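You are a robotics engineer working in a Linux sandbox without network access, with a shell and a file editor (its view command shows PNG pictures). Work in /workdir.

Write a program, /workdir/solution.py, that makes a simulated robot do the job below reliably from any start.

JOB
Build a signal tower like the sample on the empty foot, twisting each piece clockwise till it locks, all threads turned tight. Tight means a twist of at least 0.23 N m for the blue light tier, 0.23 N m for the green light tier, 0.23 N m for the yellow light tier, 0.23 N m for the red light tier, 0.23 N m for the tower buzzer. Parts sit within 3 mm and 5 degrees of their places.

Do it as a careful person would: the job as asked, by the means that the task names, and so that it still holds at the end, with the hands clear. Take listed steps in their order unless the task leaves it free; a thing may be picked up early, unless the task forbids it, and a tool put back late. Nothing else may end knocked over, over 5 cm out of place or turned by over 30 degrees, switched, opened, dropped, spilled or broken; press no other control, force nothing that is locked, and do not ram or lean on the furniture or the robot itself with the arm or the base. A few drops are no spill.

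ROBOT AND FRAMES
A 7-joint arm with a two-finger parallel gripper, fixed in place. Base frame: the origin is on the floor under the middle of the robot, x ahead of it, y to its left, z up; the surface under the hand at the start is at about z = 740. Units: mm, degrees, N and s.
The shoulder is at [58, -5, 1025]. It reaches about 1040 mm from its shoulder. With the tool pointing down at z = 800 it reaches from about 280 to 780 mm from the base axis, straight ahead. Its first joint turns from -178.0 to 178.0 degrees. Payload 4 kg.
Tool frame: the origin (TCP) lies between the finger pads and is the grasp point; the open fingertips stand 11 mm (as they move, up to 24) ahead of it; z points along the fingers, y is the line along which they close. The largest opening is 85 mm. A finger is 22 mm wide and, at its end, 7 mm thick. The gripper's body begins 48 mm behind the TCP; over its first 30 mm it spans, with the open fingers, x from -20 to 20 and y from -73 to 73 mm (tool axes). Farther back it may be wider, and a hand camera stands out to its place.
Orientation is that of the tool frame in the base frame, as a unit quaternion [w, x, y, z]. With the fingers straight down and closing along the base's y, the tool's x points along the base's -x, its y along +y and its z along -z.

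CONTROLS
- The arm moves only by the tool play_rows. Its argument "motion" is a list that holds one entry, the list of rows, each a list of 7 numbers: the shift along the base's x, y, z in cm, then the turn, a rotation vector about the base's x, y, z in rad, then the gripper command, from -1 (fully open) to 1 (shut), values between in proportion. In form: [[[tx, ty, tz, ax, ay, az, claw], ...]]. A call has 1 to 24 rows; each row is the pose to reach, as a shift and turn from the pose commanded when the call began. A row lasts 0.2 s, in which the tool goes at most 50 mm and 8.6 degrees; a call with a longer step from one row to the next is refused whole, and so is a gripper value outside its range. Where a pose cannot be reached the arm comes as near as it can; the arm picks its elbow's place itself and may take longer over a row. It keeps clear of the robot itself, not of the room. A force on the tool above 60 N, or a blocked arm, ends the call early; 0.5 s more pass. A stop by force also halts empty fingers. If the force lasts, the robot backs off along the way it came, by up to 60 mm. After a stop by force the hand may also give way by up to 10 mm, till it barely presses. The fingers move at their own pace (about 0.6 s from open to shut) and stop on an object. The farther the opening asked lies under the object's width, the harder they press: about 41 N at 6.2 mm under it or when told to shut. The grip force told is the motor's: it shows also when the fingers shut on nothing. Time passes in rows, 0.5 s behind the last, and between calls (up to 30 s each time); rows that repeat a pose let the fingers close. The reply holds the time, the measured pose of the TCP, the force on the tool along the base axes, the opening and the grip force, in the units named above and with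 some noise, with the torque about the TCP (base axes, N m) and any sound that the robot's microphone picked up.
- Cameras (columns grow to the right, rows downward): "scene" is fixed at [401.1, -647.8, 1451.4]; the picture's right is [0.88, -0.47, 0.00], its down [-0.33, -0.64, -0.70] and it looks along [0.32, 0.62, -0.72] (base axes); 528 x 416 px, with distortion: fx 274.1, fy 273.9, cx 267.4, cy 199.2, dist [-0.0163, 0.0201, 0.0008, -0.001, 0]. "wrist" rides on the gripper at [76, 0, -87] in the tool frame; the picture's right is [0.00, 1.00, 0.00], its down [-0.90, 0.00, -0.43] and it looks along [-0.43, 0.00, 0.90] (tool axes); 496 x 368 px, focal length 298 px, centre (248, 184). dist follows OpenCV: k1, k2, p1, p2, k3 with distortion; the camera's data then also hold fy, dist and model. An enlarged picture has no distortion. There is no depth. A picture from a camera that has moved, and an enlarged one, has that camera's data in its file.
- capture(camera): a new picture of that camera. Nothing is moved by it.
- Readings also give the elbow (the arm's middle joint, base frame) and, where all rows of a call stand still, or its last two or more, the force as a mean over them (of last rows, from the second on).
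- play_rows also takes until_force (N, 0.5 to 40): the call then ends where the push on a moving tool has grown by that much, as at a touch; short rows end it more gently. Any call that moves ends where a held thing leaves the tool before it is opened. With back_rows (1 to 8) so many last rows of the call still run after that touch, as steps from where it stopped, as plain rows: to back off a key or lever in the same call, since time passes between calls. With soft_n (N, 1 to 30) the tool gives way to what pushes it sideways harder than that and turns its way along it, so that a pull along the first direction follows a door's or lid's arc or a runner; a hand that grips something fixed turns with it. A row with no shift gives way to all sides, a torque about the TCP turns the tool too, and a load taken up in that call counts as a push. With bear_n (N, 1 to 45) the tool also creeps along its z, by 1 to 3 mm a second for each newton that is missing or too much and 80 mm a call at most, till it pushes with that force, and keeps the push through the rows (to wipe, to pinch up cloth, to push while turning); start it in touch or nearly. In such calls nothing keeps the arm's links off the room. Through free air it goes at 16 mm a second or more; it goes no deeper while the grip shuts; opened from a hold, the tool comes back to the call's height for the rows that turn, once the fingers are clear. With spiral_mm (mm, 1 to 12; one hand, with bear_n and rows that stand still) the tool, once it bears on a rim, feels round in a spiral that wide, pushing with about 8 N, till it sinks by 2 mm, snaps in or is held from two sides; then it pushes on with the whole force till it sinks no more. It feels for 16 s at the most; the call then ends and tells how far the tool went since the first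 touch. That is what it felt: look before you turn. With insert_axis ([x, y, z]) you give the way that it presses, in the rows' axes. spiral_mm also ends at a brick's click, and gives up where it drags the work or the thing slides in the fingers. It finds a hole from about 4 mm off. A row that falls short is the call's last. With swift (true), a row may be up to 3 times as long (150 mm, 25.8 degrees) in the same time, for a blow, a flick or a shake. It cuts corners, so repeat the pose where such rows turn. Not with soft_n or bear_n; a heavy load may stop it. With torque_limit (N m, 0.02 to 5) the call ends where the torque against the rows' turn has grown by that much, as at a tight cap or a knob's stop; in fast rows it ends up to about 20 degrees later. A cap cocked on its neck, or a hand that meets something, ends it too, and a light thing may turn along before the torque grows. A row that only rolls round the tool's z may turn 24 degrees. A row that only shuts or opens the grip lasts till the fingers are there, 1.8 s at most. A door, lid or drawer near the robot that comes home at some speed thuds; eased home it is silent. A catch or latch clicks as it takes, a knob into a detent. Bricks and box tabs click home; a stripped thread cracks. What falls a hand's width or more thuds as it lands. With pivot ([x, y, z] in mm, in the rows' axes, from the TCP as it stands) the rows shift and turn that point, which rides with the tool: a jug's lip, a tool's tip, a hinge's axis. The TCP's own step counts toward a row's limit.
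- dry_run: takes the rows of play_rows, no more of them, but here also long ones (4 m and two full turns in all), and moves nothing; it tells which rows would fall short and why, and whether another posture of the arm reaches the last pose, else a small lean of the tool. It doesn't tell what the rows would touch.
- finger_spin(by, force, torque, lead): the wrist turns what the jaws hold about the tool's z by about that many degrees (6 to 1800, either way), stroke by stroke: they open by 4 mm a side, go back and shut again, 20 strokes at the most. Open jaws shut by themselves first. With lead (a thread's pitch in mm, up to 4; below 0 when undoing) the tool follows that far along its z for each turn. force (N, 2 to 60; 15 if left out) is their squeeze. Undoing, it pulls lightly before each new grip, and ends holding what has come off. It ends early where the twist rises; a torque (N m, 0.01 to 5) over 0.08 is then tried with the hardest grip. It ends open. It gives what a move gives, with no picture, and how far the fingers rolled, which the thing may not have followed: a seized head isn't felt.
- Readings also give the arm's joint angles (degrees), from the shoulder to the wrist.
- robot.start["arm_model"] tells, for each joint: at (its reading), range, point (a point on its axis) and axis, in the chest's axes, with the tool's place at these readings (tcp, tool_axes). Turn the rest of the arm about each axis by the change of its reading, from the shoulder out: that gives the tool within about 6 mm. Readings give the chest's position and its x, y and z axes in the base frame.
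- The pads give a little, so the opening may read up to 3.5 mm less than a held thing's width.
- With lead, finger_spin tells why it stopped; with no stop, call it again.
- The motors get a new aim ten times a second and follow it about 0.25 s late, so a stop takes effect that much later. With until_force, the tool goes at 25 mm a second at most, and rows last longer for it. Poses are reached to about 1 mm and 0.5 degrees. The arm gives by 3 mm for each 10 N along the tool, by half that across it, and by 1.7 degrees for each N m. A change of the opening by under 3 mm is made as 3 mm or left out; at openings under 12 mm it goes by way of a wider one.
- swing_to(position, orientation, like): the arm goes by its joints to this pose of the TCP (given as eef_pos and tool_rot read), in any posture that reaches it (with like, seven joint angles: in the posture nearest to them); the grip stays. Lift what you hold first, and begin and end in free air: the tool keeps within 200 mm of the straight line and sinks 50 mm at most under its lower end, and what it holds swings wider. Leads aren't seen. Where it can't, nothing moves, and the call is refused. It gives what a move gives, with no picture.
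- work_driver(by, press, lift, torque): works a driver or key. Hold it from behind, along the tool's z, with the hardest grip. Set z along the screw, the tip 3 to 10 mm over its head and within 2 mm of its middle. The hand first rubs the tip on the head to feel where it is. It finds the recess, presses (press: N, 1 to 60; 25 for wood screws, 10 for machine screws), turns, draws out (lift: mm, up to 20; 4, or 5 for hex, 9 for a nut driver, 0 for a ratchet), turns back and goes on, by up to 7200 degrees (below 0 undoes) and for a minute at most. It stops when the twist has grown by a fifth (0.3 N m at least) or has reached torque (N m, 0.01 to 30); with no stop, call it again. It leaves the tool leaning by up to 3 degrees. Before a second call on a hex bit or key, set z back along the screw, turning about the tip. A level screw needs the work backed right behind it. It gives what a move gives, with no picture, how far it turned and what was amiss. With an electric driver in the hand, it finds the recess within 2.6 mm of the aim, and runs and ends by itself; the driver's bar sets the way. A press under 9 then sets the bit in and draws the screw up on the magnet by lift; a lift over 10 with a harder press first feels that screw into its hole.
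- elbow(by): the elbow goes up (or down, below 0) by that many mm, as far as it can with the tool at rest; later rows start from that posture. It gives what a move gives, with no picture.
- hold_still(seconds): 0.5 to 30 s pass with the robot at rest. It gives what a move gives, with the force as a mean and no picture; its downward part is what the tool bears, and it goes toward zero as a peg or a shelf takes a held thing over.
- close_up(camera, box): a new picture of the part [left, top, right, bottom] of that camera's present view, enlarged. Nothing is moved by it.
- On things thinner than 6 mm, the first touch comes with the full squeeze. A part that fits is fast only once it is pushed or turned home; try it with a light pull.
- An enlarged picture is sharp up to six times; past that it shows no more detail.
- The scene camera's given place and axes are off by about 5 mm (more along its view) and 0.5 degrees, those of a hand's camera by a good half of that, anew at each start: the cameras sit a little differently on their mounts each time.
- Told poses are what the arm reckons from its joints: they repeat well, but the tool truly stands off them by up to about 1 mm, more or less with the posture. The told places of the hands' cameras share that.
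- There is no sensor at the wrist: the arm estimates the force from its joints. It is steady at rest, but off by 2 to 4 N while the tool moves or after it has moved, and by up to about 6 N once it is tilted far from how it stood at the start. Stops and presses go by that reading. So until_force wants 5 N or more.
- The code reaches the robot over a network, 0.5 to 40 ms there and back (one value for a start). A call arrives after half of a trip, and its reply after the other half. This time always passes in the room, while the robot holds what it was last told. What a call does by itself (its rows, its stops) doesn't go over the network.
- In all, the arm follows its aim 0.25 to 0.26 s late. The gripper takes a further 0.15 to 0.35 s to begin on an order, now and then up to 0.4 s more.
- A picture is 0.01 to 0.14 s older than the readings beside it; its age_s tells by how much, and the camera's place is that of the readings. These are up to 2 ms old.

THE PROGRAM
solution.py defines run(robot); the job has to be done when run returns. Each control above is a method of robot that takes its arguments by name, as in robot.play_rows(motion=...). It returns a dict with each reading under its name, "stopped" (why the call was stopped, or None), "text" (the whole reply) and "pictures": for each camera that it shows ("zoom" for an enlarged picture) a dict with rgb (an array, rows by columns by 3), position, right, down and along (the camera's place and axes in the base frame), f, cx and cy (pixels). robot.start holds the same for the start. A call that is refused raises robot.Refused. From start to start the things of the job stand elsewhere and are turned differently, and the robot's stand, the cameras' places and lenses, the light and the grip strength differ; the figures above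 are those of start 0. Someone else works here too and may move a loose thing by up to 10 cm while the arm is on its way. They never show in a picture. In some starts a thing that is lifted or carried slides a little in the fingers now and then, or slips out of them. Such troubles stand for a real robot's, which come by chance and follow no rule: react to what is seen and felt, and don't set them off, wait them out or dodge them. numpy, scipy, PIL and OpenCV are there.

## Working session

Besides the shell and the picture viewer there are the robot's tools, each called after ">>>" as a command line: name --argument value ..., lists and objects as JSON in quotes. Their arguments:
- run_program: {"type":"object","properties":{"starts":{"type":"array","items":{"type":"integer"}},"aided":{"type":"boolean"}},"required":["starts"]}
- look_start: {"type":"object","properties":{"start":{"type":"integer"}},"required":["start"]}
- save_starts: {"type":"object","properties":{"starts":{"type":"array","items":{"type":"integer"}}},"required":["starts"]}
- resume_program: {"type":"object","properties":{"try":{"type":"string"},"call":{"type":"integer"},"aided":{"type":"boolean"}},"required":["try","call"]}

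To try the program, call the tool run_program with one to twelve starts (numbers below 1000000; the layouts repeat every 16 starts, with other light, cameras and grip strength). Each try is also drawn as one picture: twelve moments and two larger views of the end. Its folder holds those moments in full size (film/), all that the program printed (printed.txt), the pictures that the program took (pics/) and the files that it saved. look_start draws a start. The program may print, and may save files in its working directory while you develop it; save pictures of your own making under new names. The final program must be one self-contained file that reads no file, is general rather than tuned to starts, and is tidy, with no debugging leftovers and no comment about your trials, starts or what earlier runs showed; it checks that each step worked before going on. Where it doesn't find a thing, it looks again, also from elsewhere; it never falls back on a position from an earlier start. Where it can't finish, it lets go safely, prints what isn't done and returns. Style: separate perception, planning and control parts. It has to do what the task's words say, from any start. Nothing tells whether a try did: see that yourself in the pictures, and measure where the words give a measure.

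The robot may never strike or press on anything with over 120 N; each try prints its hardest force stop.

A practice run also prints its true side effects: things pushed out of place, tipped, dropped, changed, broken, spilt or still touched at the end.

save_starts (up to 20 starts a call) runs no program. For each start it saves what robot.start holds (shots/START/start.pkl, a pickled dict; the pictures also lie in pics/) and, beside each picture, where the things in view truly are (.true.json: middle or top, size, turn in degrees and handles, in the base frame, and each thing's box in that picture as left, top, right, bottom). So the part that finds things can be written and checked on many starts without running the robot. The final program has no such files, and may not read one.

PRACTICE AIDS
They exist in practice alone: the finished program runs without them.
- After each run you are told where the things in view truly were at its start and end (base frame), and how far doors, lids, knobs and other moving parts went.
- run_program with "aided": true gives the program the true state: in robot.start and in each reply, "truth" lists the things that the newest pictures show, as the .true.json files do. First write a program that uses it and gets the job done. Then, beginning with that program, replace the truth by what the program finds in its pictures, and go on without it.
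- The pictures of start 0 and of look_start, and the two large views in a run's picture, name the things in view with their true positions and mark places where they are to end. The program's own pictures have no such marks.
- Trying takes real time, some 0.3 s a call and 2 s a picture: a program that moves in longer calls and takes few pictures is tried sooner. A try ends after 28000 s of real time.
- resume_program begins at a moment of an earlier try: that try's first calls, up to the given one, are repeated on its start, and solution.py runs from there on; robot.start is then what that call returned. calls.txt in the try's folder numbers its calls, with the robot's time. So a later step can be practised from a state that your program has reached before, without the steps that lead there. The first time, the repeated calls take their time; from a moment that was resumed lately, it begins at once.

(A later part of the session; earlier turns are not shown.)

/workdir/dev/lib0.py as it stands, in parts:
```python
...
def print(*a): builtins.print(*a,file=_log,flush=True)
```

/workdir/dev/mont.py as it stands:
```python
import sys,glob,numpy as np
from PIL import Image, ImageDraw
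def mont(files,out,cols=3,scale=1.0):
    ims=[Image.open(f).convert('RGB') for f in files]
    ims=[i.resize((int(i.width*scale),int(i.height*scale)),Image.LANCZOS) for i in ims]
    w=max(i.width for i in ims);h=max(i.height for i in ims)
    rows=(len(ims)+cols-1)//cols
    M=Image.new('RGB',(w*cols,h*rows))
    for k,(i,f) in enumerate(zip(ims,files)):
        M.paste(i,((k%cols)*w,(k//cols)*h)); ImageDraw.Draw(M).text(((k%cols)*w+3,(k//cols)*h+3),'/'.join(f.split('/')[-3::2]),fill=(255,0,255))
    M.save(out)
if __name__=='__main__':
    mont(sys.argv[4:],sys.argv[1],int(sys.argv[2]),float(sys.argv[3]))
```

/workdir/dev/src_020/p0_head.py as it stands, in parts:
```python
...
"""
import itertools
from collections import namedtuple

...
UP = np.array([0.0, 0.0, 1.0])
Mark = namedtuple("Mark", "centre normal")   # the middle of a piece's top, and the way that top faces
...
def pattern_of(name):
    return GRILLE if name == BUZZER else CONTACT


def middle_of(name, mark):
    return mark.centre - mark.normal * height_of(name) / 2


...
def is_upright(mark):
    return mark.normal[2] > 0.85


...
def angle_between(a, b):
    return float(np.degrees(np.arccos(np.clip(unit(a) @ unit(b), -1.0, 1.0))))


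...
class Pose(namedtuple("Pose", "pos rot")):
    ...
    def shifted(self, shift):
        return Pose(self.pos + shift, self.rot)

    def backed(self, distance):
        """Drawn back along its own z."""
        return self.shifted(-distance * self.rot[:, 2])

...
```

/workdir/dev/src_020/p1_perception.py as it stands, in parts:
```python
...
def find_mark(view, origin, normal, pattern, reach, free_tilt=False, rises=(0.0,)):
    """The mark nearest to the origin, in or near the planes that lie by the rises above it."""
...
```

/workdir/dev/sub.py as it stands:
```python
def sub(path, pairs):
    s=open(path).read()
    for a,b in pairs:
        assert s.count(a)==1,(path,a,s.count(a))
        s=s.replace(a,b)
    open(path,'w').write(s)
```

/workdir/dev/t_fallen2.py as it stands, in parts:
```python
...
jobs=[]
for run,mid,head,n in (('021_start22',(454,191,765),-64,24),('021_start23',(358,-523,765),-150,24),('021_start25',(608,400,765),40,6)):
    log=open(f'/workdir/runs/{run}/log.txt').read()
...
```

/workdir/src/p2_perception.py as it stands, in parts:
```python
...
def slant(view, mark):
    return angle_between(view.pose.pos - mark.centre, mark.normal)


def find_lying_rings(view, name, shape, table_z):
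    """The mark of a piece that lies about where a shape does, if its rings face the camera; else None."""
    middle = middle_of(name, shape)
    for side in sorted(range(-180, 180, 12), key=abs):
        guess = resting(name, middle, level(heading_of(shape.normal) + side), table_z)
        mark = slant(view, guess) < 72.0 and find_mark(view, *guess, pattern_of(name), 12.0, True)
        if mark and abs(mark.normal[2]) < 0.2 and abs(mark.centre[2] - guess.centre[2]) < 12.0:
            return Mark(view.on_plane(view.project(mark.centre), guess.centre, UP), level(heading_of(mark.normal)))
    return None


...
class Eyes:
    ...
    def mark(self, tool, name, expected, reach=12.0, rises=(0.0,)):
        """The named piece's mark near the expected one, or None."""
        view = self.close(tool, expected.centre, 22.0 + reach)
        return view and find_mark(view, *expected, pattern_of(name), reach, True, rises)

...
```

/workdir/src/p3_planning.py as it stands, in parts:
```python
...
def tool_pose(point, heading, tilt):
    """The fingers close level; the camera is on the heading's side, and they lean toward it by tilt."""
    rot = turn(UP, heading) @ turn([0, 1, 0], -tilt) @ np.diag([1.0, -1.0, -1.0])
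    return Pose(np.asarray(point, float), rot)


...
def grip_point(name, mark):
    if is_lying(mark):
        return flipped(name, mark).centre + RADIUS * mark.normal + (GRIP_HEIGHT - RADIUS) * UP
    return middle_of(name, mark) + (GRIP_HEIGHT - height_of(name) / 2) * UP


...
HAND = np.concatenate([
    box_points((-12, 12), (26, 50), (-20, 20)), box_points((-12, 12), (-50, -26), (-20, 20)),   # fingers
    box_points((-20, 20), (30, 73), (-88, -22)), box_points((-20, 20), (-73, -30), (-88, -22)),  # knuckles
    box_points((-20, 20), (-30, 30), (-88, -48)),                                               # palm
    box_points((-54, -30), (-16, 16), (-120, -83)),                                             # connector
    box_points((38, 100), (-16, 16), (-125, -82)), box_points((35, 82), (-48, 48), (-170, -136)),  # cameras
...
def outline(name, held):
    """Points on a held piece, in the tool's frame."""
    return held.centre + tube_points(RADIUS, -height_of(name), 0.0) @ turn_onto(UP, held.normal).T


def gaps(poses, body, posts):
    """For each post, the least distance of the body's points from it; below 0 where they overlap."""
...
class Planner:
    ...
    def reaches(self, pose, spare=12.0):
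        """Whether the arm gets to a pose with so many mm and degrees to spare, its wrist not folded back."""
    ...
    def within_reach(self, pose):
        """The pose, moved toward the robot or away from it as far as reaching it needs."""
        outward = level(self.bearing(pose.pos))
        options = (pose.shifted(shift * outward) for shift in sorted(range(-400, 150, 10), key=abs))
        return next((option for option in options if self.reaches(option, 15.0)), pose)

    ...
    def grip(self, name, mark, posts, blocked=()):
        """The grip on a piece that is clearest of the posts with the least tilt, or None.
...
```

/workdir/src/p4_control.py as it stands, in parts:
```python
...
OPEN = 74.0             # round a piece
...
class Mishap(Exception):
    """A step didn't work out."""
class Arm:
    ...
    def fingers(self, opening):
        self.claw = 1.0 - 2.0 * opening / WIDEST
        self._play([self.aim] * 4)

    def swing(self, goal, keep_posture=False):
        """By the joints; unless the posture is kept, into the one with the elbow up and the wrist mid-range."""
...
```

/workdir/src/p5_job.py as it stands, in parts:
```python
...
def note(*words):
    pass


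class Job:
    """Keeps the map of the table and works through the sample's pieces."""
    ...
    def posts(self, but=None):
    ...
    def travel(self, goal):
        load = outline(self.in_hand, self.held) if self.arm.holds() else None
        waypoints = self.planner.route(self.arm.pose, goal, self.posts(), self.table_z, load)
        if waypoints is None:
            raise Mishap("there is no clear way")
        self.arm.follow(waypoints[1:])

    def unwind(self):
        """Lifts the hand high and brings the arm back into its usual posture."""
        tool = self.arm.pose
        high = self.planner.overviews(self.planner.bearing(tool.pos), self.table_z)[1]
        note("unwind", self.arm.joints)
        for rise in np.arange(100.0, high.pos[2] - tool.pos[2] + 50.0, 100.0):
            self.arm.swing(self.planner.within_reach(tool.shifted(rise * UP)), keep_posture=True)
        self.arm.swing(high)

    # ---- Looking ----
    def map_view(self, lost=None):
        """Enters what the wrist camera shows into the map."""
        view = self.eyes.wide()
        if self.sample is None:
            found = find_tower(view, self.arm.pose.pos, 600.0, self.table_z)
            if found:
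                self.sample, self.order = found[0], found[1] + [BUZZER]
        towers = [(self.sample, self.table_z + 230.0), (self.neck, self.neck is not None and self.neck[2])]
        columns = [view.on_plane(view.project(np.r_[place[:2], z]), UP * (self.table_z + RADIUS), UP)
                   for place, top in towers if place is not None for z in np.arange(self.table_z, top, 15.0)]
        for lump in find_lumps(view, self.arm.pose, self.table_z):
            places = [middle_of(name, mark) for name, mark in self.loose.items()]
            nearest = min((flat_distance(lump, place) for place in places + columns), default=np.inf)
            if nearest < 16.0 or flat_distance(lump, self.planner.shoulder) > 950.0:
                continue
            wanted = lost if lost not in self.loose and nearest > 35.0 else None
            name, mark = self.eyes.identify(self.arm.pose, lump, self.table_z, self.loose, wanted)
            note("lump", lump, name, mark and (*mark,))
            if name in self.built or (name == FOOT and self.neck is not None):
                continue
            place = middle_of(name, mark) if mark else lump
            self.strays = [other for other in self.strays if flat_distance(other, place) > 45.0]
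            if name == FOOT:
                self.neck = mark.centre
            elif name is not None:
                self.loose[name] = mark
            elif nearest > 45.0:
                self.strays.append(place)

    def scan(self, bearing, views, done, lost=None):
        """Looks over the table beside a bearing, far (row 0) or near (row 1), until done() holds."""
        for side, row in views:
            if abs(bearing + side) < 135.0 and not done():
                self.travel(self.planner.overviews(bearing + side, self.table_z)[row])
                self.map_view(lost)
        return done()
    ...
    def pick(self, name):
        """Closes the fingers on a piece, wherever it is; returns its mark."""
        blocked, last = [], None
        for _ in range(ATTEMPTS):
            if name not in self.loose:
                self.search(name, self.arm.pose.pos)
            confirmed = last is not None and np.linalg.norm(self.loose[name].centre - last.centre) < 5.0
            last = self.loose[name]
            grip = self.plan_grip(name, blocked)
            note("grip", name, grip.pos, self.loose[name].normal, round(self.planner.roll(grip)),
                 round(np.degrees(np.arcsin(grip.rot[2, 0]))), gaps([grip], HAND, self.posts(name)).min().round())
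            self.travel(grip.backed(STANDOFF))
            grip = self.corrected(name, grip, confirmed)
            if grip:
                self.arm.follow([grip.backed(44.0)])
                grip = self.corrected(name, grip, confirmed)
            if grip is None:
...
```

View /tmp/m.png

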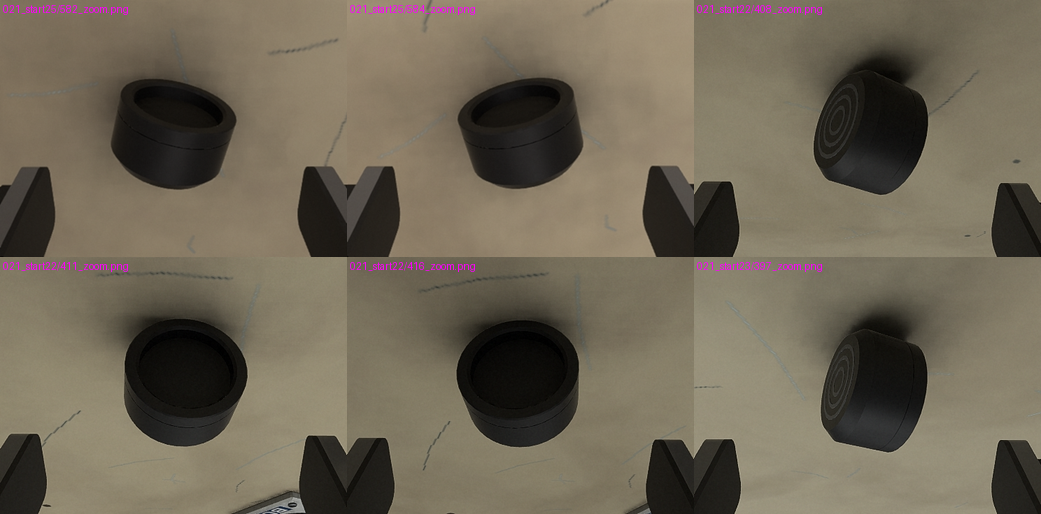

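```bash
cd /workdir && python3 - <<'E'
exec(open('dev/sub.py').read())
sub('src/p2_perception.py',[("mark = slant(view, guess) < 72.0 and find_mark(view, *guess, pattern_of(name), 12.0, True)","mark = slant(view, guess) < 75.0 and find_mark(view, *guess, pattern_of(name), 22.0, True)")])
sub('src/p5_job.py',[
('''        self.loose[name] = mark
        shift = grip_point(name, mark) - grip_point(name, before)
        if np.linalg.norm(shift) > 12.0 or angle_between(mark.normal, before.normal) > (30.0 if is_upright(mark) else 8.0):
            note("replan", *mark)
            return None
        return grip.shifted(shift)
''','''        self.loose[name] = mark
        shift = middle_of(name, mark) - middle_of(name, before)
        most_turn = 30.0 if confirmed or is_upright(mark) else 8.0
        if np.linalg.norm(shift) > 12.0 or angle_between(mark.normal, before.normal) > most_turn:
            note("replan", *mark)
            return None
        if not is_upright(mark):
            self.loose[name] = Mark(before.centre + shift, before.normal)   # as the closing fingers will set it
        return grip.shifted(shift)
'''),
('''        blocked, last = [], None
''','''        blocked, places = [], []
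'''),
('''            confirmed = last is not None and np.linalg.norm(self.loose[name].centre - last.centre) < 5.0
            last = self.loose[name]
''','''            places.append(middle_of(name, self.loose[name]))
            confirmed = len(places) > 1 and np.linalg.norm(places[-1] - places[-2]) < 6.0
'''),
('''        for rise in np.arange(100.0, high.pos[2] - tool.pos[2] + 50.0, 100.0):
            self.arm.swing(self.planner.within_reach(tool.shifted(rise * UP)), keep_posture=True)
        self.arm.swing(high)
''','''        with contextlib.suppress(*self.troubles):
            for rise in np.arange(100.0, high.pos[2] - tool.pos[2] + 20.0, 100.0):
                self.arm.swing(self.planner.within_reach(tool.shifted(rise * UP)), keep_posture=True)
            self.arm.swing(high)
'''),
('''"""Lifts the hand high and brings the arm back into its usual posture."""''','''"""Lifts the hand high and brings the arm back into its usual posture, as far as that goes."""'''),
])
sub('src/p0_head.py',[("import itertools\n","import contextlib\nimport itertools\n")])
sub('dev/t_fallen2.py',[("(608,400,765),40,6)","(608,400,765),-140,6)")])
E
cat > src/dev_drop.py <<'E'

# ---- practice only: let some pieces fall, tumbled, the first time they are carried
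import random, os
_set_on = Job.set_on
_dropped = {}
def _drop_set_on(self, name):
    rng = random.Random(int.from_bytes(os.urandom(4), "big"))
    if _dropped.get(name, 0) < DROP.get(name, 0):
        _dropped[name] = _dropped.get(name, 0) + 1
        p = self.arm.pose
        for _ in range(300):
            place = p.pos + rng.uniform(0, 0.7) * (self.neck - p.pos) + np.array([rng.uniform(-30, 30), rng.uniform(-30, 30), 0])
            place[2] = self.table_z + rng.uniform(90, 115)
            goal = tool_pose(place, rng.uniform(-180, 180), rng.choice([-1, 1]) * rng.uniform(35, 55))
            if self.planner.reaches(goal) and self.planner.reaches(goal.backed(45)) and gaps([goal], np.r_[HAND, outline(name, self.held)], self.posts()).min() > 20:
                note("DROP", name)
                self.travel(goal)
                self.arm.fingers(OPEN)
                raise Mishap("dropped for practice")
    return _set_on(self, name)
Job.set_on = _drop_set_on
DROP = {"yellow": 1, "buzzer": 2}
E
./mk.sh drop; OMP_NUM_THREADS=1 timeout 550 python3 dev/t_fallen2.py | grep -v "None\|angle    0" | pr -2 -t -w 170
```

```text
_start22/pics/375_zoom.png slant 108  dxy [35.6 54.7]  angle   90  t 0.9	     _start23/pics/418_zoom.png slant 115  dxy [0.5 4.9]  angle	   8  t 0.6
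_start22/pics/390_zoom.png slant  97  dxy [-24.2  19.5]	 angle	 90  t 0.5	     _start23/pics/424_zoom.png slant 101  dxy [0.6 1.1]  angle	   5  t 0.5
_start22/pics/394_zoom.png slant 107  dxy [-24.5  19.3]	 angle	 90  t 0.8	     _start25/pics/580_zoom.png slant 122  dxy [1.3 1.1]  angle	  11  t 0.6
_start22/pics/396_zoom.png slant 109  dxy [-24.8  19.2]	 angle	 90  t 0.7	     _start25/pics/582_zoom.png slant 121  dxy [0.7 1. ]  angle	   7  t 0.5
_start22/pics/411_zoom.png slant 148  dxy [-5.1	 3.5]  angle  112  t 0.6	     _start25/pics/584_zoom.png slant 121  dxy [0.7 1.4]  angle	  13  t 0.6
_start22/pics/414_zoom.png slant  87  dxy [0.  1.7]  angle  174	 t 0.4		     _start25/pics/586_zoom.png slant 121  dxy [1.1 1.5]  angle	  10  t 0.4
_start22/pics/416_zoom.png slant 148  dxy [-2.2	 5.3]  angle   65  t 0.6	     _start25/pics/588_zoom.png slant 121  dxy [1.5 1. ]  angle	  13  t 0.5
_start22/pics/418_zoom.png slant 116  dxy [1.8 4.8]  angle    8	 t 0.6		     _start25/pics/590_zoom.png slant 121  dxy [0.7 1.6]  angle	  12  t 0.5
_start22/pics/556_zoom.png slant 107  dxy [2.6 3.7]  angle    5	 t 0.6		     _start25/pics/571_zoom.png slant 122  dxy [1.5 1.2]  angle	  10  t 0.5
_start22/pics/560_zoom.png slant  74  dxy [3.1 4.3]  angle  161	 t 0.6		     _start25/pics/574_zoom.png slant 121  dxy [0.6 1.6]  angle	  12  t 0.4
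_start22/pics/562_zoom.png slant 144  dxy [-1.5	 4.7]  angle   77  t 0.6	     _start25/pics/576_zoom.png slant 121  dxy [1.1 1.3]  angle	   9  t 0.5
_start22/pics/564_zoom.png slant 105  dxy [3.  4.2]  angle    5	 t 0.6		     _start25/pics/578_zoom.png slant 121  dxy [1.  1.5]  angle	  11  t 0.5
_start23/pics/384_zoom.png slant  55  dxy [51.4 -9.4]  angle   90  t 0.7	     _start25/pics/580_zoom.png slant 122  dxy [1.3 1.1]  angle	  11  t 0.5
_start23/pics/386_zoom.png slant  56  dxy [51.2 -9.6]  angle   90  t 0.7	     _start25/pics/582_zoom.png slant 121  dxy [0.7 1. ]  angle	   7  t 0.3
_start23/pics/400_zoom.png slant 146  dxy [3. 3.]  angle   76  t 0.6		     _start25/pics/584_zoom.png slant 121  dxy [0.7 1.4]  angle	  13  t 0.5
_start23/pics/404_zoom.png slant  89  dxy [1.5 0.4]  angle  176	 t 0.4		     _start25/pics/586_zoom.png slant 121  dxy [1.1 1.5]  angle	  10  t 0.5
_start23/pics/406_zoom.png slant 150  dxy [6.6 0.4]  angle  116	 t 0.6		     _start25/pics/588_zoom.png slant 121  dxy [1.5 1. ]  angle	  13  t 0.4
_start23/pics/408_zoom.png slant 108  dxy [1.3 0.8]  angle    6	 t 0.5		     _start25/pics/590_zoom.png slant 121  dxy [0.7 1.6]  angle	  12  t 0.2
_start23/pics/415_zoom.png slant 149  dxy [3. 5.]  angle  111  t 0.6
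```

>>> run_program --starts '[22,23,25,27,28,29,30,31]' --aided true

```text
start 22: the program ran to its end; ended at 333 s after 416 calls; force stops 0; side effects: none; picture: runs/022_start22/film.png
truly, at the start (base frame, mm): blue light tier middle [839.0, -224.0, 762.0], turned -69.0 degrees; green light tier middle [684.0, 146.0, 762.0], turned -15.0 degrees; yellow light tier middle [719.0, -143.0, 762.0], turned 124.0 degrees; red light tier middle [607.0, 183.0, 762.0], turned 11.0 degrees; tower buzzer middle [489.0, 244.0, 754.0], turned -25.0 degrees; white light tier middle [678.0, -230.0, 762.0], turned -90.0 degrees
truly, at the end (base frame, mm): blue light tier middle [698.0, 20.0, 806.0], turned -90.0 degrees; yellow light tier middle [719.0, -143.0, 762.0], turned 124.0 degrees; red light tier middle [607.0, 183.0, 762.0], turned 11.0 degrees; tower buzzer middle [489.0, 244.0, 754.0], turned -25.0 degrees
Stopped (green: it isn't in sight). Not done: green, yellow, red, buzzer.

start 23: the program ran to its end; ended at 473 s after 359 calls; force stops 0; side effects: none; picture: runs/022_start23/film.png
truly, at the start (base frame, mm): blue light tier middle [77.0, -479.0, 762.0], turned -64.0 degrees; green light tier middle [322.0, -682.0, 762.0], turned 34.0 degrees; yellow light tier middle [8.0, -583.0, 762.0], turned -1.0 degrees; red light tier middle [128.0, -753.0, 762.0], turned 149.0 degrees; tower buzzer middle [442.0, -592.0, 754.0], turned 96.0 degrees
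truly, at the end (base frame, mm): blue light tier middle [120.0, -598.0, 806.0], turned -96.0 degrees; green light tier middle [120.0, -598.0, 844.0], turned -18.0 degrees; yellow light tier middle [120.0, -598.0, 883.0], turned 5.0 degrees; red light tier middle [120.0, -598.0, 921.0], turned 114.0 degrees; tower buzzer middle [120.0, -598.0, 951.0], turned -88.0 degrees; white light tier middle [-130.0, -578.0, 762.0], turned 180.0 degrees
The tower is built and tight: blue, green, yellow, red, buzzer

start 25: the program ran to its end; ended at 388 s after 303 calls; force stops 0; side effects: none; picture: runs/022_start25/film.png
truly, at the start (base frame, mm): blue light tier middle [765.0, 23.0, 762.0], turned 109.0 degrees; green light tier middle [475.0, 302.0, 762.0], turned 95.0 degrees; yellow light tier middle [742.0, 242.0, 762.0], turned -22.0 degrees; red light tier middle [562.0, 300.0, 762.0], turned 103.0 degrees; tower buzzer middle [608.0, 404.0, 754.0], turned 9.0 degrees
truly, at the end (base frame, mm): blue light tier middle [648.0, 170.0, 806.0], turned 89.0 degrees; green light tier middle [648.0, 170.0, 844.0], turned 40.0 degrees; yellow light tier middle [648.0, 170.0, 883.0], turned 21.0 degrees; red light tier middle [648.0, 170.0, 921.0], turned 54.0 degrees; tower buzzer middle [648.0, 170.0, 951.0], turned -56.0 degrees; white light tier middle [628.0, -80.0, 762.0], turned -90.0 degrees
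The tower is built and tight: blue, green, yellow, red, buzzer

start 27: the program ran to its end; ended at 361 s after 286 calls; force stops 0; side effects: none; picture: runs/022_start27/film.png
truly, at the start (base frame, mm): blue light tier middle [847.0, -90.0, 762.0], turned -114.0 degrees; green light tier middle [754.0, 121.0, 762.0], turned 107.0 degrees; yellow light tier middle [572.0, 39.0, 762.0], turned 19.0 degrees; red light tier middle [614.0, -274.0, 762.0], turned 25.0 degrees; tower buzzer middle [730.0, -49.0, 754.0], turned -175.0 degrees; white light tier middle [628.0, -380.0, 762.0], turned -90.0 degrees
truly, at the end (base frame, mm): blue light tier middle [648.0, -130.0, 806.0], turned -151.0 degrees; green light tier middle [648.0, -130.0, 844.0], turned 51.0 degrees; yellow light tier middle [648.0, -130.0, 883.0], turned -37.0 degrees; red light tier middle [648.0, -130.0, 921.0], turned 33.0 degrees; tower buzzer middle [648.0, -130.0, 951.0], turned -172.0 degrees
The tower is built and tight: blue, green, yellow, red, buzzer

start 28: the program ran to its end; ended at 480 s after 364 calls; force stops 0; side effects: none; picture: runs/022_start28/film.png
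truly, at the start (base frame, mm): blue light tier middle [445.0, -138.0, 762.0], turned 114.0 degrees; green light tier middle [694.0, 137.0, 762.0], turned -118.0 degrees; yellow light tier middle [750.0, -303.0, 762.0], turned -102.0 degrees; red light tier middle [786.0, 5.0, 762.0], turned 83.0 degrees; tower buzzer middle [476.0, 81.0, 754.0], turned -40.0 degrees; white light tier middle [628.0, -280.0, 762.0], turned -90.0 degrees
truly, at the end (base frame, mm): blue light tier middle [648.0, -30.0, 806.0], turned 94.0 degrees; green light tier middle [648.0, -30.0, 844.0], turned -169.0 degrees; yellow light tier middle [648.0, -30.0, 883.0], turned 28.0 degrees; red light tier middle [648.0, -30.0, 921.0], turned 44.0 degrees; tower buzzer middle [648.0, -30.0, 951.0], turned 34.0 degrees; white light tier middle [628.0, -280.0, 762.0], turned -90.0 degrees
The tower is built and tight: blue, green, yellow, red, buzzer

start 29: the program ran to its end; ended at 451 s after 310 calls; force stops 0; side effects: none; picture: runs/022_start29/film.png
truly, at the start (base frame, mm): blue light tier middle [610.0, -234.0, 762.0], turned -180.0 degrees; green light tier middle [789.0, 57.0, 762.0], turned -79.0 degrees; yellow light tier middle [872.0, -93.0, 762.0], turned -39.0 degrees; red light tier middle [639.0, 61.0, 762.0], turned -174.0 degrees; tower buzzer middle [571.0, -108.0, 754.0], turned 62.0 degrees
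truly, at the end (base frame, mm): blue light tier middle [698.0, -80.0, 806.0], turned 161.0 degrees; green light tier middle [698.0, -80.0, 844.0], turned -125.0 degrees; yellow light tier middle [698.0, -80.0, 883.0], turned 69.0 degrees; red light tier middle [698.0, -80.0, 921.0], turned 137.0 degrees; tower buzzer middle [698.0, -80.0, 951.0], turned 4.0 degrees
The tower is built and tight: blue, green, yellow, red, buzzer

start 30: the program ran to its end; ended at 299 s after 240 calls; force stops 0; side effects: none; picture: runs/022_start30/film.png
truly, at the start (base frame, mm): blue light tier middle [111.0, -542.0, 762.0], turned 79.0 degrees; green light tier middle [384.0, -605.0, 762.0], turned 151.0 degrees; yellow light tier middle [0.0, -660.0, 762.0], turned 58.0 degrees; red light tier middle [351.0, -775.0, 762.0], turned -162.0 degrees; tower buzzer middle [507.0, -532.0, 754.0], turned -98.0 degrees
truly, at the end (base frame, mm): blue light tier middle [170.0, -648.0, 806.0], turned 32.0 degrees; green light tier middle [170.0, -648.0, 844.0], turned 97.0 degrees; yellow light tier middle [170.0, -648.0, 883.0], turned -27.0 degrees; red light tier middle [170.0, -648.0, 921.0], turned 152.0 degrees; tower buzzer middle [422.0, -694.0, 754.0], turned 94.0 degrees
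Stopped (buzzer: it is out of reach). Not done: buzzer.

start 31: the program ran to its end; ended at 470 s after 416 calls; force stops 0; side effects: none; picture: runs/022_start31/film.png
truly, at the start (base frame, mm): blue light tier middle [719.0, -286.0, 762.0], turned 48.0 degrees; green light tier middle [877.0, -54.0, 762.0], turned -49.0 degrees; yellow light tier middle [498.0, -67.0, 762.0], turned -13.0 degrees; red light tier middle [781.0, 83.0, 762.0], turned -118.0 degrees; tower buzzer middle [487.0, 195.0, 754.0], turned 109.0 degrees
truly, at the end (base frame, mm): blue light tier middle [648.0, -80.0, 806.0], turned 37.0 degrees; green light tier middle [648.0, -80.0, 844.0], turned -56.0 degrees; yellow light tier middle [890.0, -602.0, 762.0], turned 5.0 degrees; red light tier middle [781.0, 83.0, 762.0], turned -118.0 degrees; tower buzzer middle [487.0, 195.0, 754.0], turned 109.0 degrees
Stopped (yellow: it isn't in sight). Not done: yellow, red, buzzer.
```

```bash
cd /workdir && for s in 22 30 31; do echo == $s; grep -nE "DROP|!!|TROUBLE|truth|^grip|put down|replan|not there" runs/022_start$s/log.txt | cut -c1-150 | awk '!(c[substr($0,index($0,":"))]++>1)' | tail -32; done
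```

```text
== 22
1:      truth 1 blu (839, -224, 762, -69, 0)
2:      truth 1 gre (684, 146, 762, -15, 0)
3:      truth 1 yel (719, -143, 762, 124, 0)
4:      truth 1 red (607, 183, 762, 11, 0)
5:      truth 1 buz (489, 244, 754, -25, 0)
6:      truth 1 whi (678, -230, 762, -90, 0)
22:grip blue [ 838.9 -221.9  769. ] [0. 0. 1.] 0 18 24.0
24:      truth 45 blu (698, 19, 822, 0, 4)
26:      truth 47 blu (697, 20, 818, 0, 1)
28:      truth 49 blu (698, 20, 808, 0, 0)
31:      truth 51 blu (698, 20, 807, -79, 0)
38:grip green [681.2 148.6 769. ] [0. 0. 1.] -75 0 24.0
39:      truth 73 gre (642, 106, 762, -16, 0)
40:not there None
43:grip green [641.7 106.1 769. ] [0. 0. 1.] 123 6 9.0
45:   !! 86 play_rows [703.6, 18.5, 900.3] 7.3 stopped in row 24: the held thing left the tool; the commanded pose is now the measured one ['stopped i
46:      truth 86 gre (707, 38, 853, -132, 87)
47:TROUBLE green stopped in row 24: the held thing left the tool; the commanded pose is now the measured one
48:      truth 87 gre (704, 42, 852, -135, 86)
49:      truth 88 gre (1001, 530, 765, 67, 90)
81:TROUBLE green it isn't in sight
102:TROUBLE green it isn't in sight
213:grip force 43.8 calls 416
== 30
47:      truth 87 gre (170, -648, 845, 107, 0)
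54:grip yellow [   4.2 -655.6  769.6] [0. 0. 1.] 30 0 19.0
56:DROP yellow
57:      truth 118 yel (13, -691, 829, -8, 45)
58:      truth 119 yel (0, -712, 762, -6, 0)
59:TROUBLE yellow dropped for practice
63:grip yellow [   1.1 -712.   769.6] [0. 0. 1.] 0 6 36.0
65:      truth 137 yel (154, -655, 915, 63, 1)
66:      truth 138 yel (171, -648, 917, 63, 1)
68:      truth 140 yel (170, -648, 895, 63, 0)
70:      truth 142 yel (170, -648, 885, 63, 0)
73:      truth 144 yel (170, -648, 883, -16, 0)
80:grip red [ 353.7 -770.7  769.6] [0. 0. 1.] 0 24 50.0
82:      truth 173 red (169, -648, 954, -118, 1)
84:      truth 176 red (169, -647, 933, -117, 1)
87:      truth 180 red (170, -648, 923, -118, 0)
90:      truth 182 red (170, -648, 921, 162, 0)
97:grip buzzer [ 507.3 -526.4  769.6] [0. 0. 1.] 0 0 50.0
99:DROP buzzer
100:      truth 211 buz (355, -609, 828, 157, 44)
101:      truth 212 buz (347, -612, 824, 151, 46)
102:      truth 213 buz (331, -625, 754, 163, 0)
103:TROUBLE buzzer dropped for practice
107:grip buzzer [ 331.4 -624.1  769.6] [0. 0. 1.] 0 0 27.0
109:DROP buzzer
110:      truth 229 buz (274, -496, 824, 56, 26)
111:      truth 230 buz (326, -628, 819, 21, 35)
112:      truth 231 buz (422, -694, 754, 94, 180)
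113:TROUBLE buzzer dropped for practice
116:TROUBLE buzzer it is out of reach
117:TROUBLE buzzer it is out of reach
124:grip force 42.5 calls 240
== 31
63:      truth 124 yel (516, -92, 834, -92, 53)
64:      truth 126 yel (504, 37, 765, -175, 90)
65:TROUBLE yellow dropped for practice
67:grip yellow [506.   33.4 769.3] [ 0.1 -1.   0. ] -71 -30 42.0
68:put down yellow [500.1   1.7 784.3] [0. 0. 1.] 122 60
69:      truth 139 yel (503, 15, 822, -16, 42)
70:      truth 140 yel (500, 3, 821, 71, 1)
71:      truth 141 yel (500, 1, 762, 75, 0)
73:grip yellow [500.1   1.7 769.3] [0. 0. 1.] 0 0 50.0
75:      truth 152 yel (649, -79, 892, 126, 0)
77:      truth 154 yel (662, -66, 912, 134, 77)
79:      truth 156 yel (662, -65, 896, 134, 77)
82:      truth 158 yel (662, -65, 907, 134, 77)
84:      truth 160 yel (661, -65, 912, 134, 77)
87:      truth 164 yel (662, -65, 896, 134, 77)
90:      truth 166 yel (662, -65, 907, 134, 77)
92:      truth 168 yel (664, -65, 911, 134, 76)
94:      truth 170 yel (664, -65, 897, 134, 76)
96:      truth 172 yel (666, -91, 896, 55, 77)
97:      truth 173 yel (666, -91, 896, 49, 73)
98:      truth 177 yel (665, -93, 895, 46, 73)
99:      truth 189 yel (663, -95, 896, 37, 73)
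100:      truth 198 yel (661, -96, 896, 30, 73)
101:      truth 207 yel (659, -97, 895, 24, 73)
105:   !! 213 play_rows [645.3, -70.7, 902.9] 74.1 None ['heard: thud']
106:      truth 213 yel (888, -590, 767, 6, 11)
107:      truth 214 yel (890, -602, 762, 5, 0)
112:grip yellow [648.1 -80.3 889.6] [0. 0. 1.] 55 0 3.0
113:not there None
124:TROUBLE yellow it isn't in sight
134:TROUBLE yellow it isn't in sight
175:grip force 44.3 calls 416
```

```bash
cd /workdir && sed -n '/left the tool/,$p' runs/022_start22/log.txt | cut -c1-170 | head -50; ls runs/022_start22/pics | grep wrist.png | tr '\n' ' ' | cut -c1-600
```

```text
   !! 86 play_rows [703.6, 18.5, 900.3] 7.3 stopped in row 24: the held thing left the tool; the commanded pose is now the measured one ['stopped in row 24: the held thin
      truth 86 gre (707, 38, 853, -132, 87)
TROUBLE green stopped in row 24: the held thing left the tool; the commanded pose is now the measured one
      truth 87 gre (704, 42, 852, -135, 86)
      truth 88 gre (1001, 530, 765, 67, 90)
lump [252.5 168.9 765. ] None None
lump [252.5 122.9 765. ] None None
lump [254.5  66.9 765. ] None None
lump [256.5 -77.1 765. ] None None
lump [ 930.5 -174.   765. ] None None
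lump [603.5 159.1 765. ] None None
lump [491.5 215.1 765. ] None None
lump [ 933.3 -186.5  765. ] None None
lump [ 219.4 -437.9  765. ] None None
lump [238.4 136.6 765. ] None None
lump [238.4  76.6 765. ] None None
lump [238.4  78.6 765. ] None None
lump [238.4  80.6 765. ] None None
lump [238.4  82.6 765. ] None None
lump [238.4  84.6 765. ] None None
lump [240.4  76.6 765. ] None None
lump [240.4  78.6 765. ] None None
lump [240.4  80.6 765. ] None None
lump [240.4  82.6 765. ] None None
lump [240.4  84.6 765. ] None None
lump [240.4   8.6 765. ] None None
lump [240.4  10.6 765. ] None None
lump [240.4  12.6 765. ] None None
lump [240.4  14.6 765. ] None None
lump [240.4  16.6 765. ] None None
lump [ 242.4 -129.4  765. ] None None
lump [215.1 431.  765. ] None None
lump [ 25.1 491.  765. ] None None
lump [233.1 683.  765. ] None None
lump [103.1 457.  765. ] None None
lump [241.1 531.  765. ] None None
TROUBLE green it isn't in sight
lump [ 47.6 478.5 765. ] None None
lump [244.7 720.7 765. ] None None
lump [123.8 460.6 765. ] None None
lump [-85.  570.4 765. ] None None
lump [-157.   428.4  765. ] None None
lump [-27.  742.4 765. ] None None
lump [231.  438.4 765. ] None None
lump [-75.  492.4 765. ] None None
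lump [ 933.  -170.8  765. ] None None
lump [239.  122.7 765. ] None None
lump [241.   48.7 765. ] None None
lump [241.   50.7 765. ] None None
lump [241.   52.7 765. ] None None
000_wrist.png 006_wrist.png 012_wrist.png 018_wrist.png 022_wrist.png 026_wrist.png 089_wrist.png 110_wrist.png 116_wrist.png 120_wrist.png 122_wrist.png 124_wrist.png 129_wrist.png 132_wrist.png 134_wrist.png 138_wrist.png 157_wrist.png 164_wrist.png 167_wrist.png 170_wrist.png 173_wrist.png 176_wrist.png 184_wrist.png 186_wrist.png 188_wrist.png 191_wrist.png 201_wrist.png 205_wrist.png 208_wrist.png 211_wrist.png 214_wrist.png 217_wrist.png 219_wrist.png 224_wrist.png 230_wrist.png 234_wrist.png 236_wrist.png 243_wrist.png 247_wrist.png 249_wrist.png 253_wrist.png 255_wrist.png 259_wrist.pn
```

```bash
cd /workdir && sed -n 73,113p runs/022_start31/log.txt | cut -c1-220; awk '$1>=149 && $1<=172' runs/022_start31/joints.txt | cut -c1-70; sed -n 149,160p runs/022_start31/calls.txt; echo; sed -n 43,49p runs/022_start22/log.txt | cut -c1-200; awk '$1>=83 && $1<=88' runs/022_start22/joints.txt | cut -c1-70; sed -n 83,89p runs/022_start22/calls.txt; ls runs/022_start31/pics/*zoom.png | tr '\n' ' ' | sed 's/runs.022_start31.pics.//g' | cut -c400-1200
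```

```text
grip yellow [500.1   1.7 769.3] [0. 0. 1.] 0 0 50.0
held yellow [499.2   1.4 783.2] [ 0.6 -0. ] local [ -0.3  -0.4 -13.8]
      truth 152 yel (649, -79, 892, 126, 0)
held yellow [649.3 -79.4 912.3] [38.  40.7] local [ 0.9 -0.1 10.1]
      truth 154 yel (662, -66, 912, 134, 77)
held yellow [648.4 -80.8 916.9] [-0.2  0. ] local [ 1.3 -0.1 10.2]
      truth 156 yel (662, -65, 896, 134, 77)
held yellow [648.4 -80.  901.4] [-0.  0.] local [ 1.1  0.  10.1]
not on [ 0.3  0.3 -5.1]
      truth 158 yel (662, -65, 907, 134, 77)
held yellow [648.5 -80.1 911.4] [-0.   0.1] local [ 1.  -0.  10.3]
      truth 160 yel (661, -65, 912, 134, 77)
held yellow [647.4 -80.2 917.2] [-0.2  0.2] local [ 1.2  0.  10. ]
held yellow [648.5 -80.4 915.7] [-0.1  0. ] local [ 1.   0.  10.6]
      truth 164 yel (662, -65, 896, 134, 77)
held yellow [648.6 -80.3 901.4] [-0.2 -0. ] local [ 1.1  0.6 10.4]
not on [ 0.5 -0.  -5.2]
      truth 166 yel (662, -65, 907, 134, 77)
held yellow [648.4 -80.3 911.8] [-0.1  0.1] local [ 1.   0.3 10.3]
      truth 168 yel (664, -65, 911, 134, 76)
held yellow [650.3 -80.1 916.2] [ 0.4 -0.2] local [ 1.1 -0.3 10.1]
      truth 170 yel (664, -65, 897, 134, 76)
held yellow [650.2 -80.1 902.1] [ 0.3 -0.2] local [ 0.8  0.  10.5]
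      truth 172 yel (666, -91, 896, 55, 77)
      truth 173 yel (666, -91, 896, 49, 73)
      truth 177 yel (665, -93, 895, 46, 73)
      truth 189 yel (663, -95, 896, 37, 73)
      truth 198 yel (661, -96, 896, 30, 73)
      truth 207 yel (659, -97, 895, 24, 73)
   steps 111.25 [0.25, 0.25, 0.18, 0.27, 0.3, 0.25, 0.27, 0.23, 0.27, 0.28, 0.47, 0.37, 0.47, 0.5, 0.38, 0.31, 0.34, 0.28, 0.39, 0.51, 0.38, 0.39, 0.34, 0.27, 0.32, 0.29, 0.39, 0.5, 0.6, 0.54, 0.56, 0.5, 0.5, 0.5, 0.43, 
   steady [0.39, 0.39, 0.39]
held yellow [650.  -80.2 901.7] [-3.   4.1] local [ 1.2 -0.1 10.6]
   !! 213 play_rows [645.3, -70.7, 902.9] 74.1 None ['heard: thud']
      truth 213 yel (888, -590, 767, 6, 11)
      truth 214 yel (890, -602, 762, 5, 0)
   steady [0.39, 0.39, 0.39]
twist yellow 111.25 0.0
placed yellow False None
unwind [ -31.7   58.2  -70.8   56.8 -126.6  -93.3  171.7]
grip yellow [648.1 -80.3 889.6] [0. 0. 1.] 55 0 3.0
not there None
149 play_rows 499.6 1.0 769.5 -0.001 1.0 0.003 -0.001 13.9 41.5 20.8 1
150 play_rows 499.5 1.1 769.4 -0.001 1.0 0.003 0.0 13.9 41.5 20.7 108.
152 play_rows 648.7 -80.2 922.4 -0.004 0.918 0.397 0.005 -2.0 44.3 13.
154 play_rows 641.5 -88.4 918.0 -0.249 0.717 0.312 0.571 -59.7 61.0 -3
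156 play_rows 641.5 -87.4 902.6 -0.25 0.717 0.313 0.571 -59.5 62.9 -32
158 play_rows 641.5 -87.7 912.7 -0.249 0.717 0.313 0.57 -59.6 61.6 -32
160 play_rows 640.5 -87.5 918.3 -0.249 0.717 0.313 0.57 -59.8 60.9 -33
162 play_rows 641.3 -88.1 917.1 -0.25 0.717 0.314 0.57 -59.7 61.1 -33.
164 play_rows 641.1 -87.5 902.6 -0.25 0.717 0.313 0.571 -59.5 62.9 -32
166 play_rows 641.2 -87.7 913.1 -0.249 0.717 0.313 0.57 -59.7 61.6 -33
168 play_rows 643.6 -87.7 917.4 -0.252 0.719 0.311 0.568 -59.4 60.9 -3
170 play_rows 643.2 -87.7 903.7 -0.253 0.719 0.311 0.568 -59.3 62.7 -3
172 play_rows 640.6 -75.1 902.7 0.173 0.75 -0.221 0.6 -26.5 78.9 -63.7
149 200.1 s play_rows
150 202.0 s play_rows
151 202.0 s close_up
152 207.0 s play_rows
153 207.0 s close_up
154 210.0 s play_rows
155 210.0 s close_up
156 211.3 s play_rows
157 211.4 s close_up
158 212.3 s play_rows
159 212.3 s close_up
160 213.3 s play_rows

grip green [641.7 106.1 769. ] [0. 0. 1.] 123 6 9.0
held green [641.6 105.8 783. ] [-0.7 -0.1] local [  1.   -0.3 -15. ]
   !! 86 play_rows [703.6, 18.5, 900.3] 7.3 stopped in row 24: the held thing left the tool; the commanded pose is now the measured one ['stopped in row 24: the held thing left the tool; the commanded
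      truth 86 gre (707, 38, 853, -132, 87)
TROUBLE green stopped in row 24: the held thing left the tool; the commanded pose is now the measured one
      truth 87 gre (704, 42, 852, -135, 86)
      truth 88 gre (1001, 530, 765, 67, 90)
83 play_rows 641.6 106.4 767.9 -0.048 0.419 0.907 0.02 -1.4 58.5 -19.4
84 play_rows 641.5 106.3 768.0 -0.048 0.42 0.906 0.02 -1.4 58.5 -19.3 
86 play_rows 703.6 18.5 900.3 -0.023 0.881 0.47 0.056 -2.1 49.5 -2.3 5
87 play_rows 703.3 18.5 900.0 -0.022 0.881 0.47 0.056 -2.0 49.4 -2.3 5
88 play_rows 703.4 18.5 900.0 -0.022 0.881 0.47 0.056 -2.0 49.4 -2.3 5
83 102.4 s play_rows
84 104.1 s play_rows
85 104.2 s close_up
86 109.7 s play_rows
87 111.0 s play_rows
88 113.5 s play_rows
89 114.6 s play_rows
png 092_zoom.png 094_zoom.png 096_zoom.png 100_zoom.png 104_zoom.png 106_zoom.png 108_zoom.png 125_zoom.png 135_zoom.png 137_zoom.png 139_zoom.png 143_zoom.png 154_zoom.png 156_zoom.png 158_zoom.png 171_zoom.png 173_zoom.png 176_zoom.png 179_zoom.png 181_zoom.png 183_zoom.png 185_zoom.png 187_zoom.png 189_zoom.png 191_zoom.png 193_zoom.png 195_zoom.png 198_zoom.png 242_zoom.png 252_zoom.png 257_zoom.png 259_zoom.png 262_zoom.png 263_zoom.png 268_zoom.png 271_zoom.png 275_zoom.png 276_zoom.png 277_zoom.png 280_zoom.png 287_zoom.png 292_zoom.png 298_zoom.png 301_zoom.png 306_zoom.png 307_zoom.png 310_zoom.png 315_zoom.png 316_zoom.png 322_zoom.png 325_zoom.png 330_zoom.png 333_zoom.png 334_zoom.png 340_zoom.png 343_zoom.png 346_zoom.png 351_zoom.png 354_zoom.png 357_zoom.png 360_zoom.png 361_
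```

```bash
cd /workdir && P=runs/022_start31/pics; python3 dev/mont.py /tmp/m.png 3 0.75 $P/{176,179,181,183,242}_zoom.png runs/022_start22/pics/089_wrist.png; for r in 017 018 020 021 022; do grep -h "^held" runs/${r}_*/log.txt; done | python3 -c "
import sys,re,numpy as np
z=[float(re.findall(r'-?\d+\.\d*',l.split('local')[1])[2]) for l in sys.stdin]
print(np.histogram(z,bins=[-30,-18,-12,-9,-6,-3,0,3,6,9,12,30]))"
```

```text
(array([  0, 728,  45,  18,   4,  13, 141,  18,   6,  16,   0]), array([-30, -18, -12,  -9,  -6,  -3,   0,   3,   6,   9,  12,  30]))
```

View /tmp/m.png

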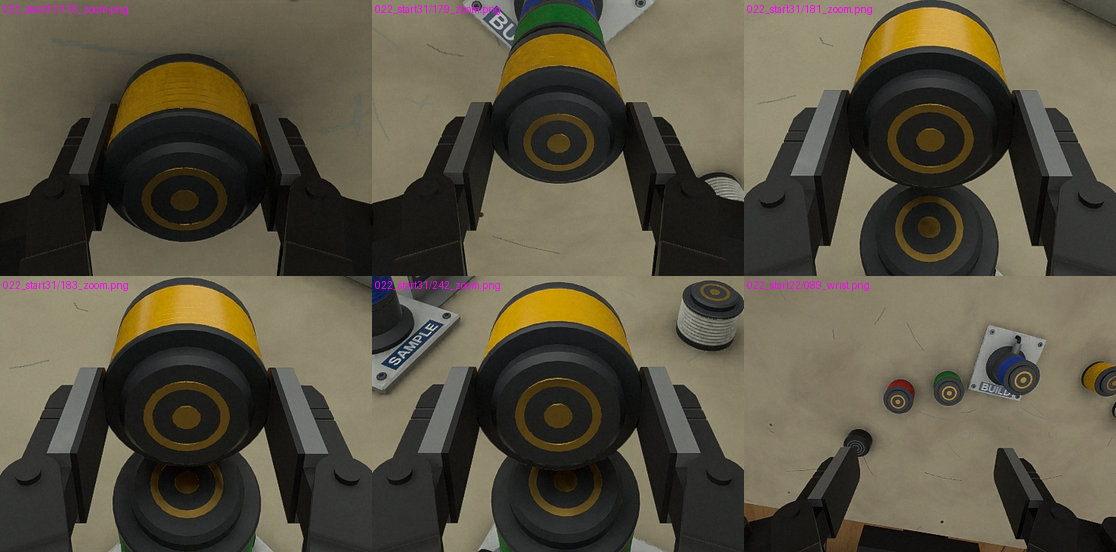

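```bash
cd /workdir && sed -n 112,118p runs/022_start30/log.txt | cut -c1-170; ls runs/022_start30/pics/*.png | tail -4; python3 - <<'E'
import glob,re
for f in sorted(glob.glob('/workdir/runs/0[12]*_start*/log.txt')):
    last=None;k=0
    L=open(f).read().split('\n')
    for l in L:
        if l.startswith('grip '): last=None;k=0
        if l.startswith('held') and 'local' in l:
            try: z=float(re.findall(r'-?\d+\.\d*',l.split('local')[1])[2])
            except: continue
            if last is not None and abs(z-last)>2.5: print(f[14:26],l.split()[1],'look',k,'slide',round(z-last,1))
            last=z;k+=1
        if 'left the tool' in l and l.startswith('   !!'): print(f[14:26],'OUT',l[:75])
E
```

```text
      truth 231 buz (422, -694, 754, 94, 180)
TROUBLE buzzer dropped for practice
lump [ 302.2 -201.7  765.6] None None
lump [ 194.2 -207.7  765.6] buzzer (array([ 167.9, -182.4,  765.6]), array([-0.,  1., -0.]))
TROUBLE buzzer it is out of reach
TROUBLE buzzer it is out of reach
TROUBLE buzzer it is out of reach
runs/022_start30/pics/260_zoom.png
runs/022_start30/pics/270_wrist.png
runs/022_start30/pics/271_zoom.png
runs/022_start30/pics/272_zoom.png
016_start3/l green look 1 slide 3.4
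016_start4/l OUT    !! 151 play_rows [876.7, 158.6, 830.4] 19.2 stopped in row 5: the held t
016_start4/l buzzer look 1 slide 5.7
016_start5/l OUT    !! 190 play_rows [541.5, -78.8, 826.6] 38.1 stopped in row 4: the held t
016_start9/l yellow look 1 slide 20.7
016_start9/l buzzer look 1 slide 2.6
017_start13/ blue look 1 slide 12.5
017_start14/ buzzer look 1 slide 7.3
017_start17/ OUT    !! 34 play_rows [95.1, -624.3, 833.9] 31.2 stopped in row 7: the held th
017_start17/ green look 1 slide 3.7
017_start4/l green look 1 slide 4.5
017_start4/l buzzer look 1 slide 3.2
017_start5/l yellow look 1 slide 9.6
018_start17/ OUT    !! 32 play_rows [155.7, -611.5, 838.1] 36.9 stopped in row 11: the held 
018_start18/ green look 1 slide 4.0
018_start20/ green look 1 slide 6.3
018_start20/ OUT    !! 154 play_rows [782.2, 81.6, 835.3] 10.9 stopped in row 10: the held t
018_start24/ OUT    !! 88 play_rows [631.9, 229.0, 834.6] 25.2 stopped in row 5: the held th
018_start4/l OUT    !! 184 play_rows [652.9, 210.8, 829.9] 9.2 stopped in row 8: the held th
018_start5/l buzzer look 1 slide 3.8
020_start20/ yellow look 1 slide 5.9
020_start20/ buzzer look 1 slide 4.4
020_start22/ buzzer look 1 slide 6.1
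021_start20/ blue look 1 slide 4.3
021_start20/ OUT    !! 125 play_rows [693.7, -182.5, 839.5] 38.1 stopped in row 5: the held 
021_start20/ yellow look 1 slide 5.7
021_start20/ buzzer look 1 slide 9.4
021_start22/ OUT    !! 45 play_rows [830.9, -220.7, 839.2] 37.3 stopped in row 5: the held t
022_start22/ blue look 1 slide 16.6
022_start22/ OUT    !! 86 play_rows [703.6, 18.5, 900.3] 7.3 stopped in row 24: the held thi
022_start27/ OUT    !! 46 play_rows [830.6, -92.4, 830.9] 0.0 stopped in row 6: the held thi
022_start27/ OUT    !! 138 play_rows [572.1, 40.6, 836.9] 18.6 stopped in row 5: the held th
022_start31/ yellow look 1 slide 23.9
```

```bash
cd /workdir && P=runs/022_start30/pics; python3 dev/mont.py /tmp/m.png 3 0.75 $P/270_wrist.png $P/27{1,2}_zoom.png; sed -n 226,241p runs/022_start30/calls.txt;  awk '$1>=226' runs/022_start30/joints.txt | cut -c1-70; sed -n '/left the tool/,+12p' runs/022_start27/log.txt | cut -c1-150 | grep -v lump
```

```text
226 272.7 s play_rows
227 274.4 s play_rows
228 274.4 s close_up
229 279.7 s play_rows
230 282.0 s play_rows
231 283.9 s play_rows
232 286.0 s play_rows
233 287.9 s play_rows
234 289.0 s play_rows
235 294.4 s play_rows
236 296.1 s play_rows
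237 296.1 s capture
238 296.1 s close_up
239 296.3 s close_up
240 298.9 s play_rows
226 play_rows 330.8 -624.6 768.2 -0.003 0.836 -0.548 0.0 -57.2 68.6 30
227 play_rows 331.0 -624.5 769.1 -0.003 0.836 -0.548 0.0 -57.2 68.6 30
229 play_rows 267.7 -495.4 837.2 0.228 -0.027 0.973 0.009 -56.8 48.6 4
230 play_rows 319.4 -622.9 831.1 0.291 0.282 0.91 -0.089 -54.2 54.0 42
231 play_rows 319.5 -622.9 831.2 0.291 0.282 0.91 -0.089 -54.2 54.0 42
232 play_rows 319.4 -622.9 831.1 0.291 0.282 0.91 -0.089 -54.2 54.0 42
233 play_rows 319.4 -622.9 831.1 0.291 0.282 0.91 -0.089 -54.2 54.0 42
234 play_rows 300.3 -609.3 863.8 0.291 0.282 0.91 -0.089 -53.8 49.8 45
235 play_rows 269.5 -532.5 1039.5 -0.017 0.709 -0.704 -0.017 -55.0 42.
236 play_rows 294.9 -595.4 1039.8 0.015 0.827 -0.562 0.021 -59.8 48.9 
240 play_rows 221.2 -409.5 1100.9 0.098 0.815 -0.554 0.142 -36.4 3.0 3
   !! 46 play_rows [830.6, -92.4, 830.9] 0.0 stopped in row 6: the held thing left the tool; the commanded pose is now the measured one ['stopped in r
      truth 46 blu (846, -52, 762, -107, 0)
TROUBLE blue stopped in row 6: the held thing left the tool; the commanded pose is now the measured one
grip blue [847.4 -51.  769.5] [0. 0. 1.] 0 18 50.0
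held blue [846.4 -50.8 783.9] [-1.4 -0.1] local [  5.   -0.4 -14.4]
      truth 63 blu (647, -130, 839, -61, 2)
held blue [ 647.8 -129.1  860.4] [-0.5  0.2] local [  4.8  -0.2 -14.3]
      truth 65 blu (648, -130, 819, -61, 2)
held blue [ 648.9 -129.   840.9] [-0.1  0.4] local [  5.4  -0.2 -14. ]
held blue [ 648.7 -128.9  840.2] [ 0.2 -0.1] local [  5.2  -0.6 -13.9]
      truth 69 blu (648, -130, 808, -61, 0)
   !! 138 play_rows [572.1, 40.6, 836.9] 18.6 stopped in row 5: the held thing left the tool; the commanded pose is now the measured one ['stopped in 
      truth 138 yel (565, 44, 762, 16, 0)
TROUBLE yellow stopped in row 5: the held thing left the tool; the commanded pose is now the measured one
grip yellow [564.6  45.4 769.5] [0. 0. 1.] 0 0 50.0
held yellow [564.5  46.  783.4] [ 0.4 -0.1] local [  0.2   0.1 -14.6]
      truth 152 yel (648, -130, 916, 53, 0)
held yellow [ 648.3 -129.3  937.4] [ 0.1 -0.2] local [  0.2  -0.1 -15. ]
      truth 154 yel (648, -130, 895, 54, 0)
held yellow [ 647.8 -129.1  916.5] [ 0.4 -0.4] local [ -0.1  -0.2 -14.8]
      truth 156 yel (648, -130, 885, 54, 0)
   touch 4.4 [-0.6 -1.8  1.4]
held yellow [ 647.6 -129.6  905.9] [0.2 0.2] local [ -0.1  -0.1 -14.4]
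```

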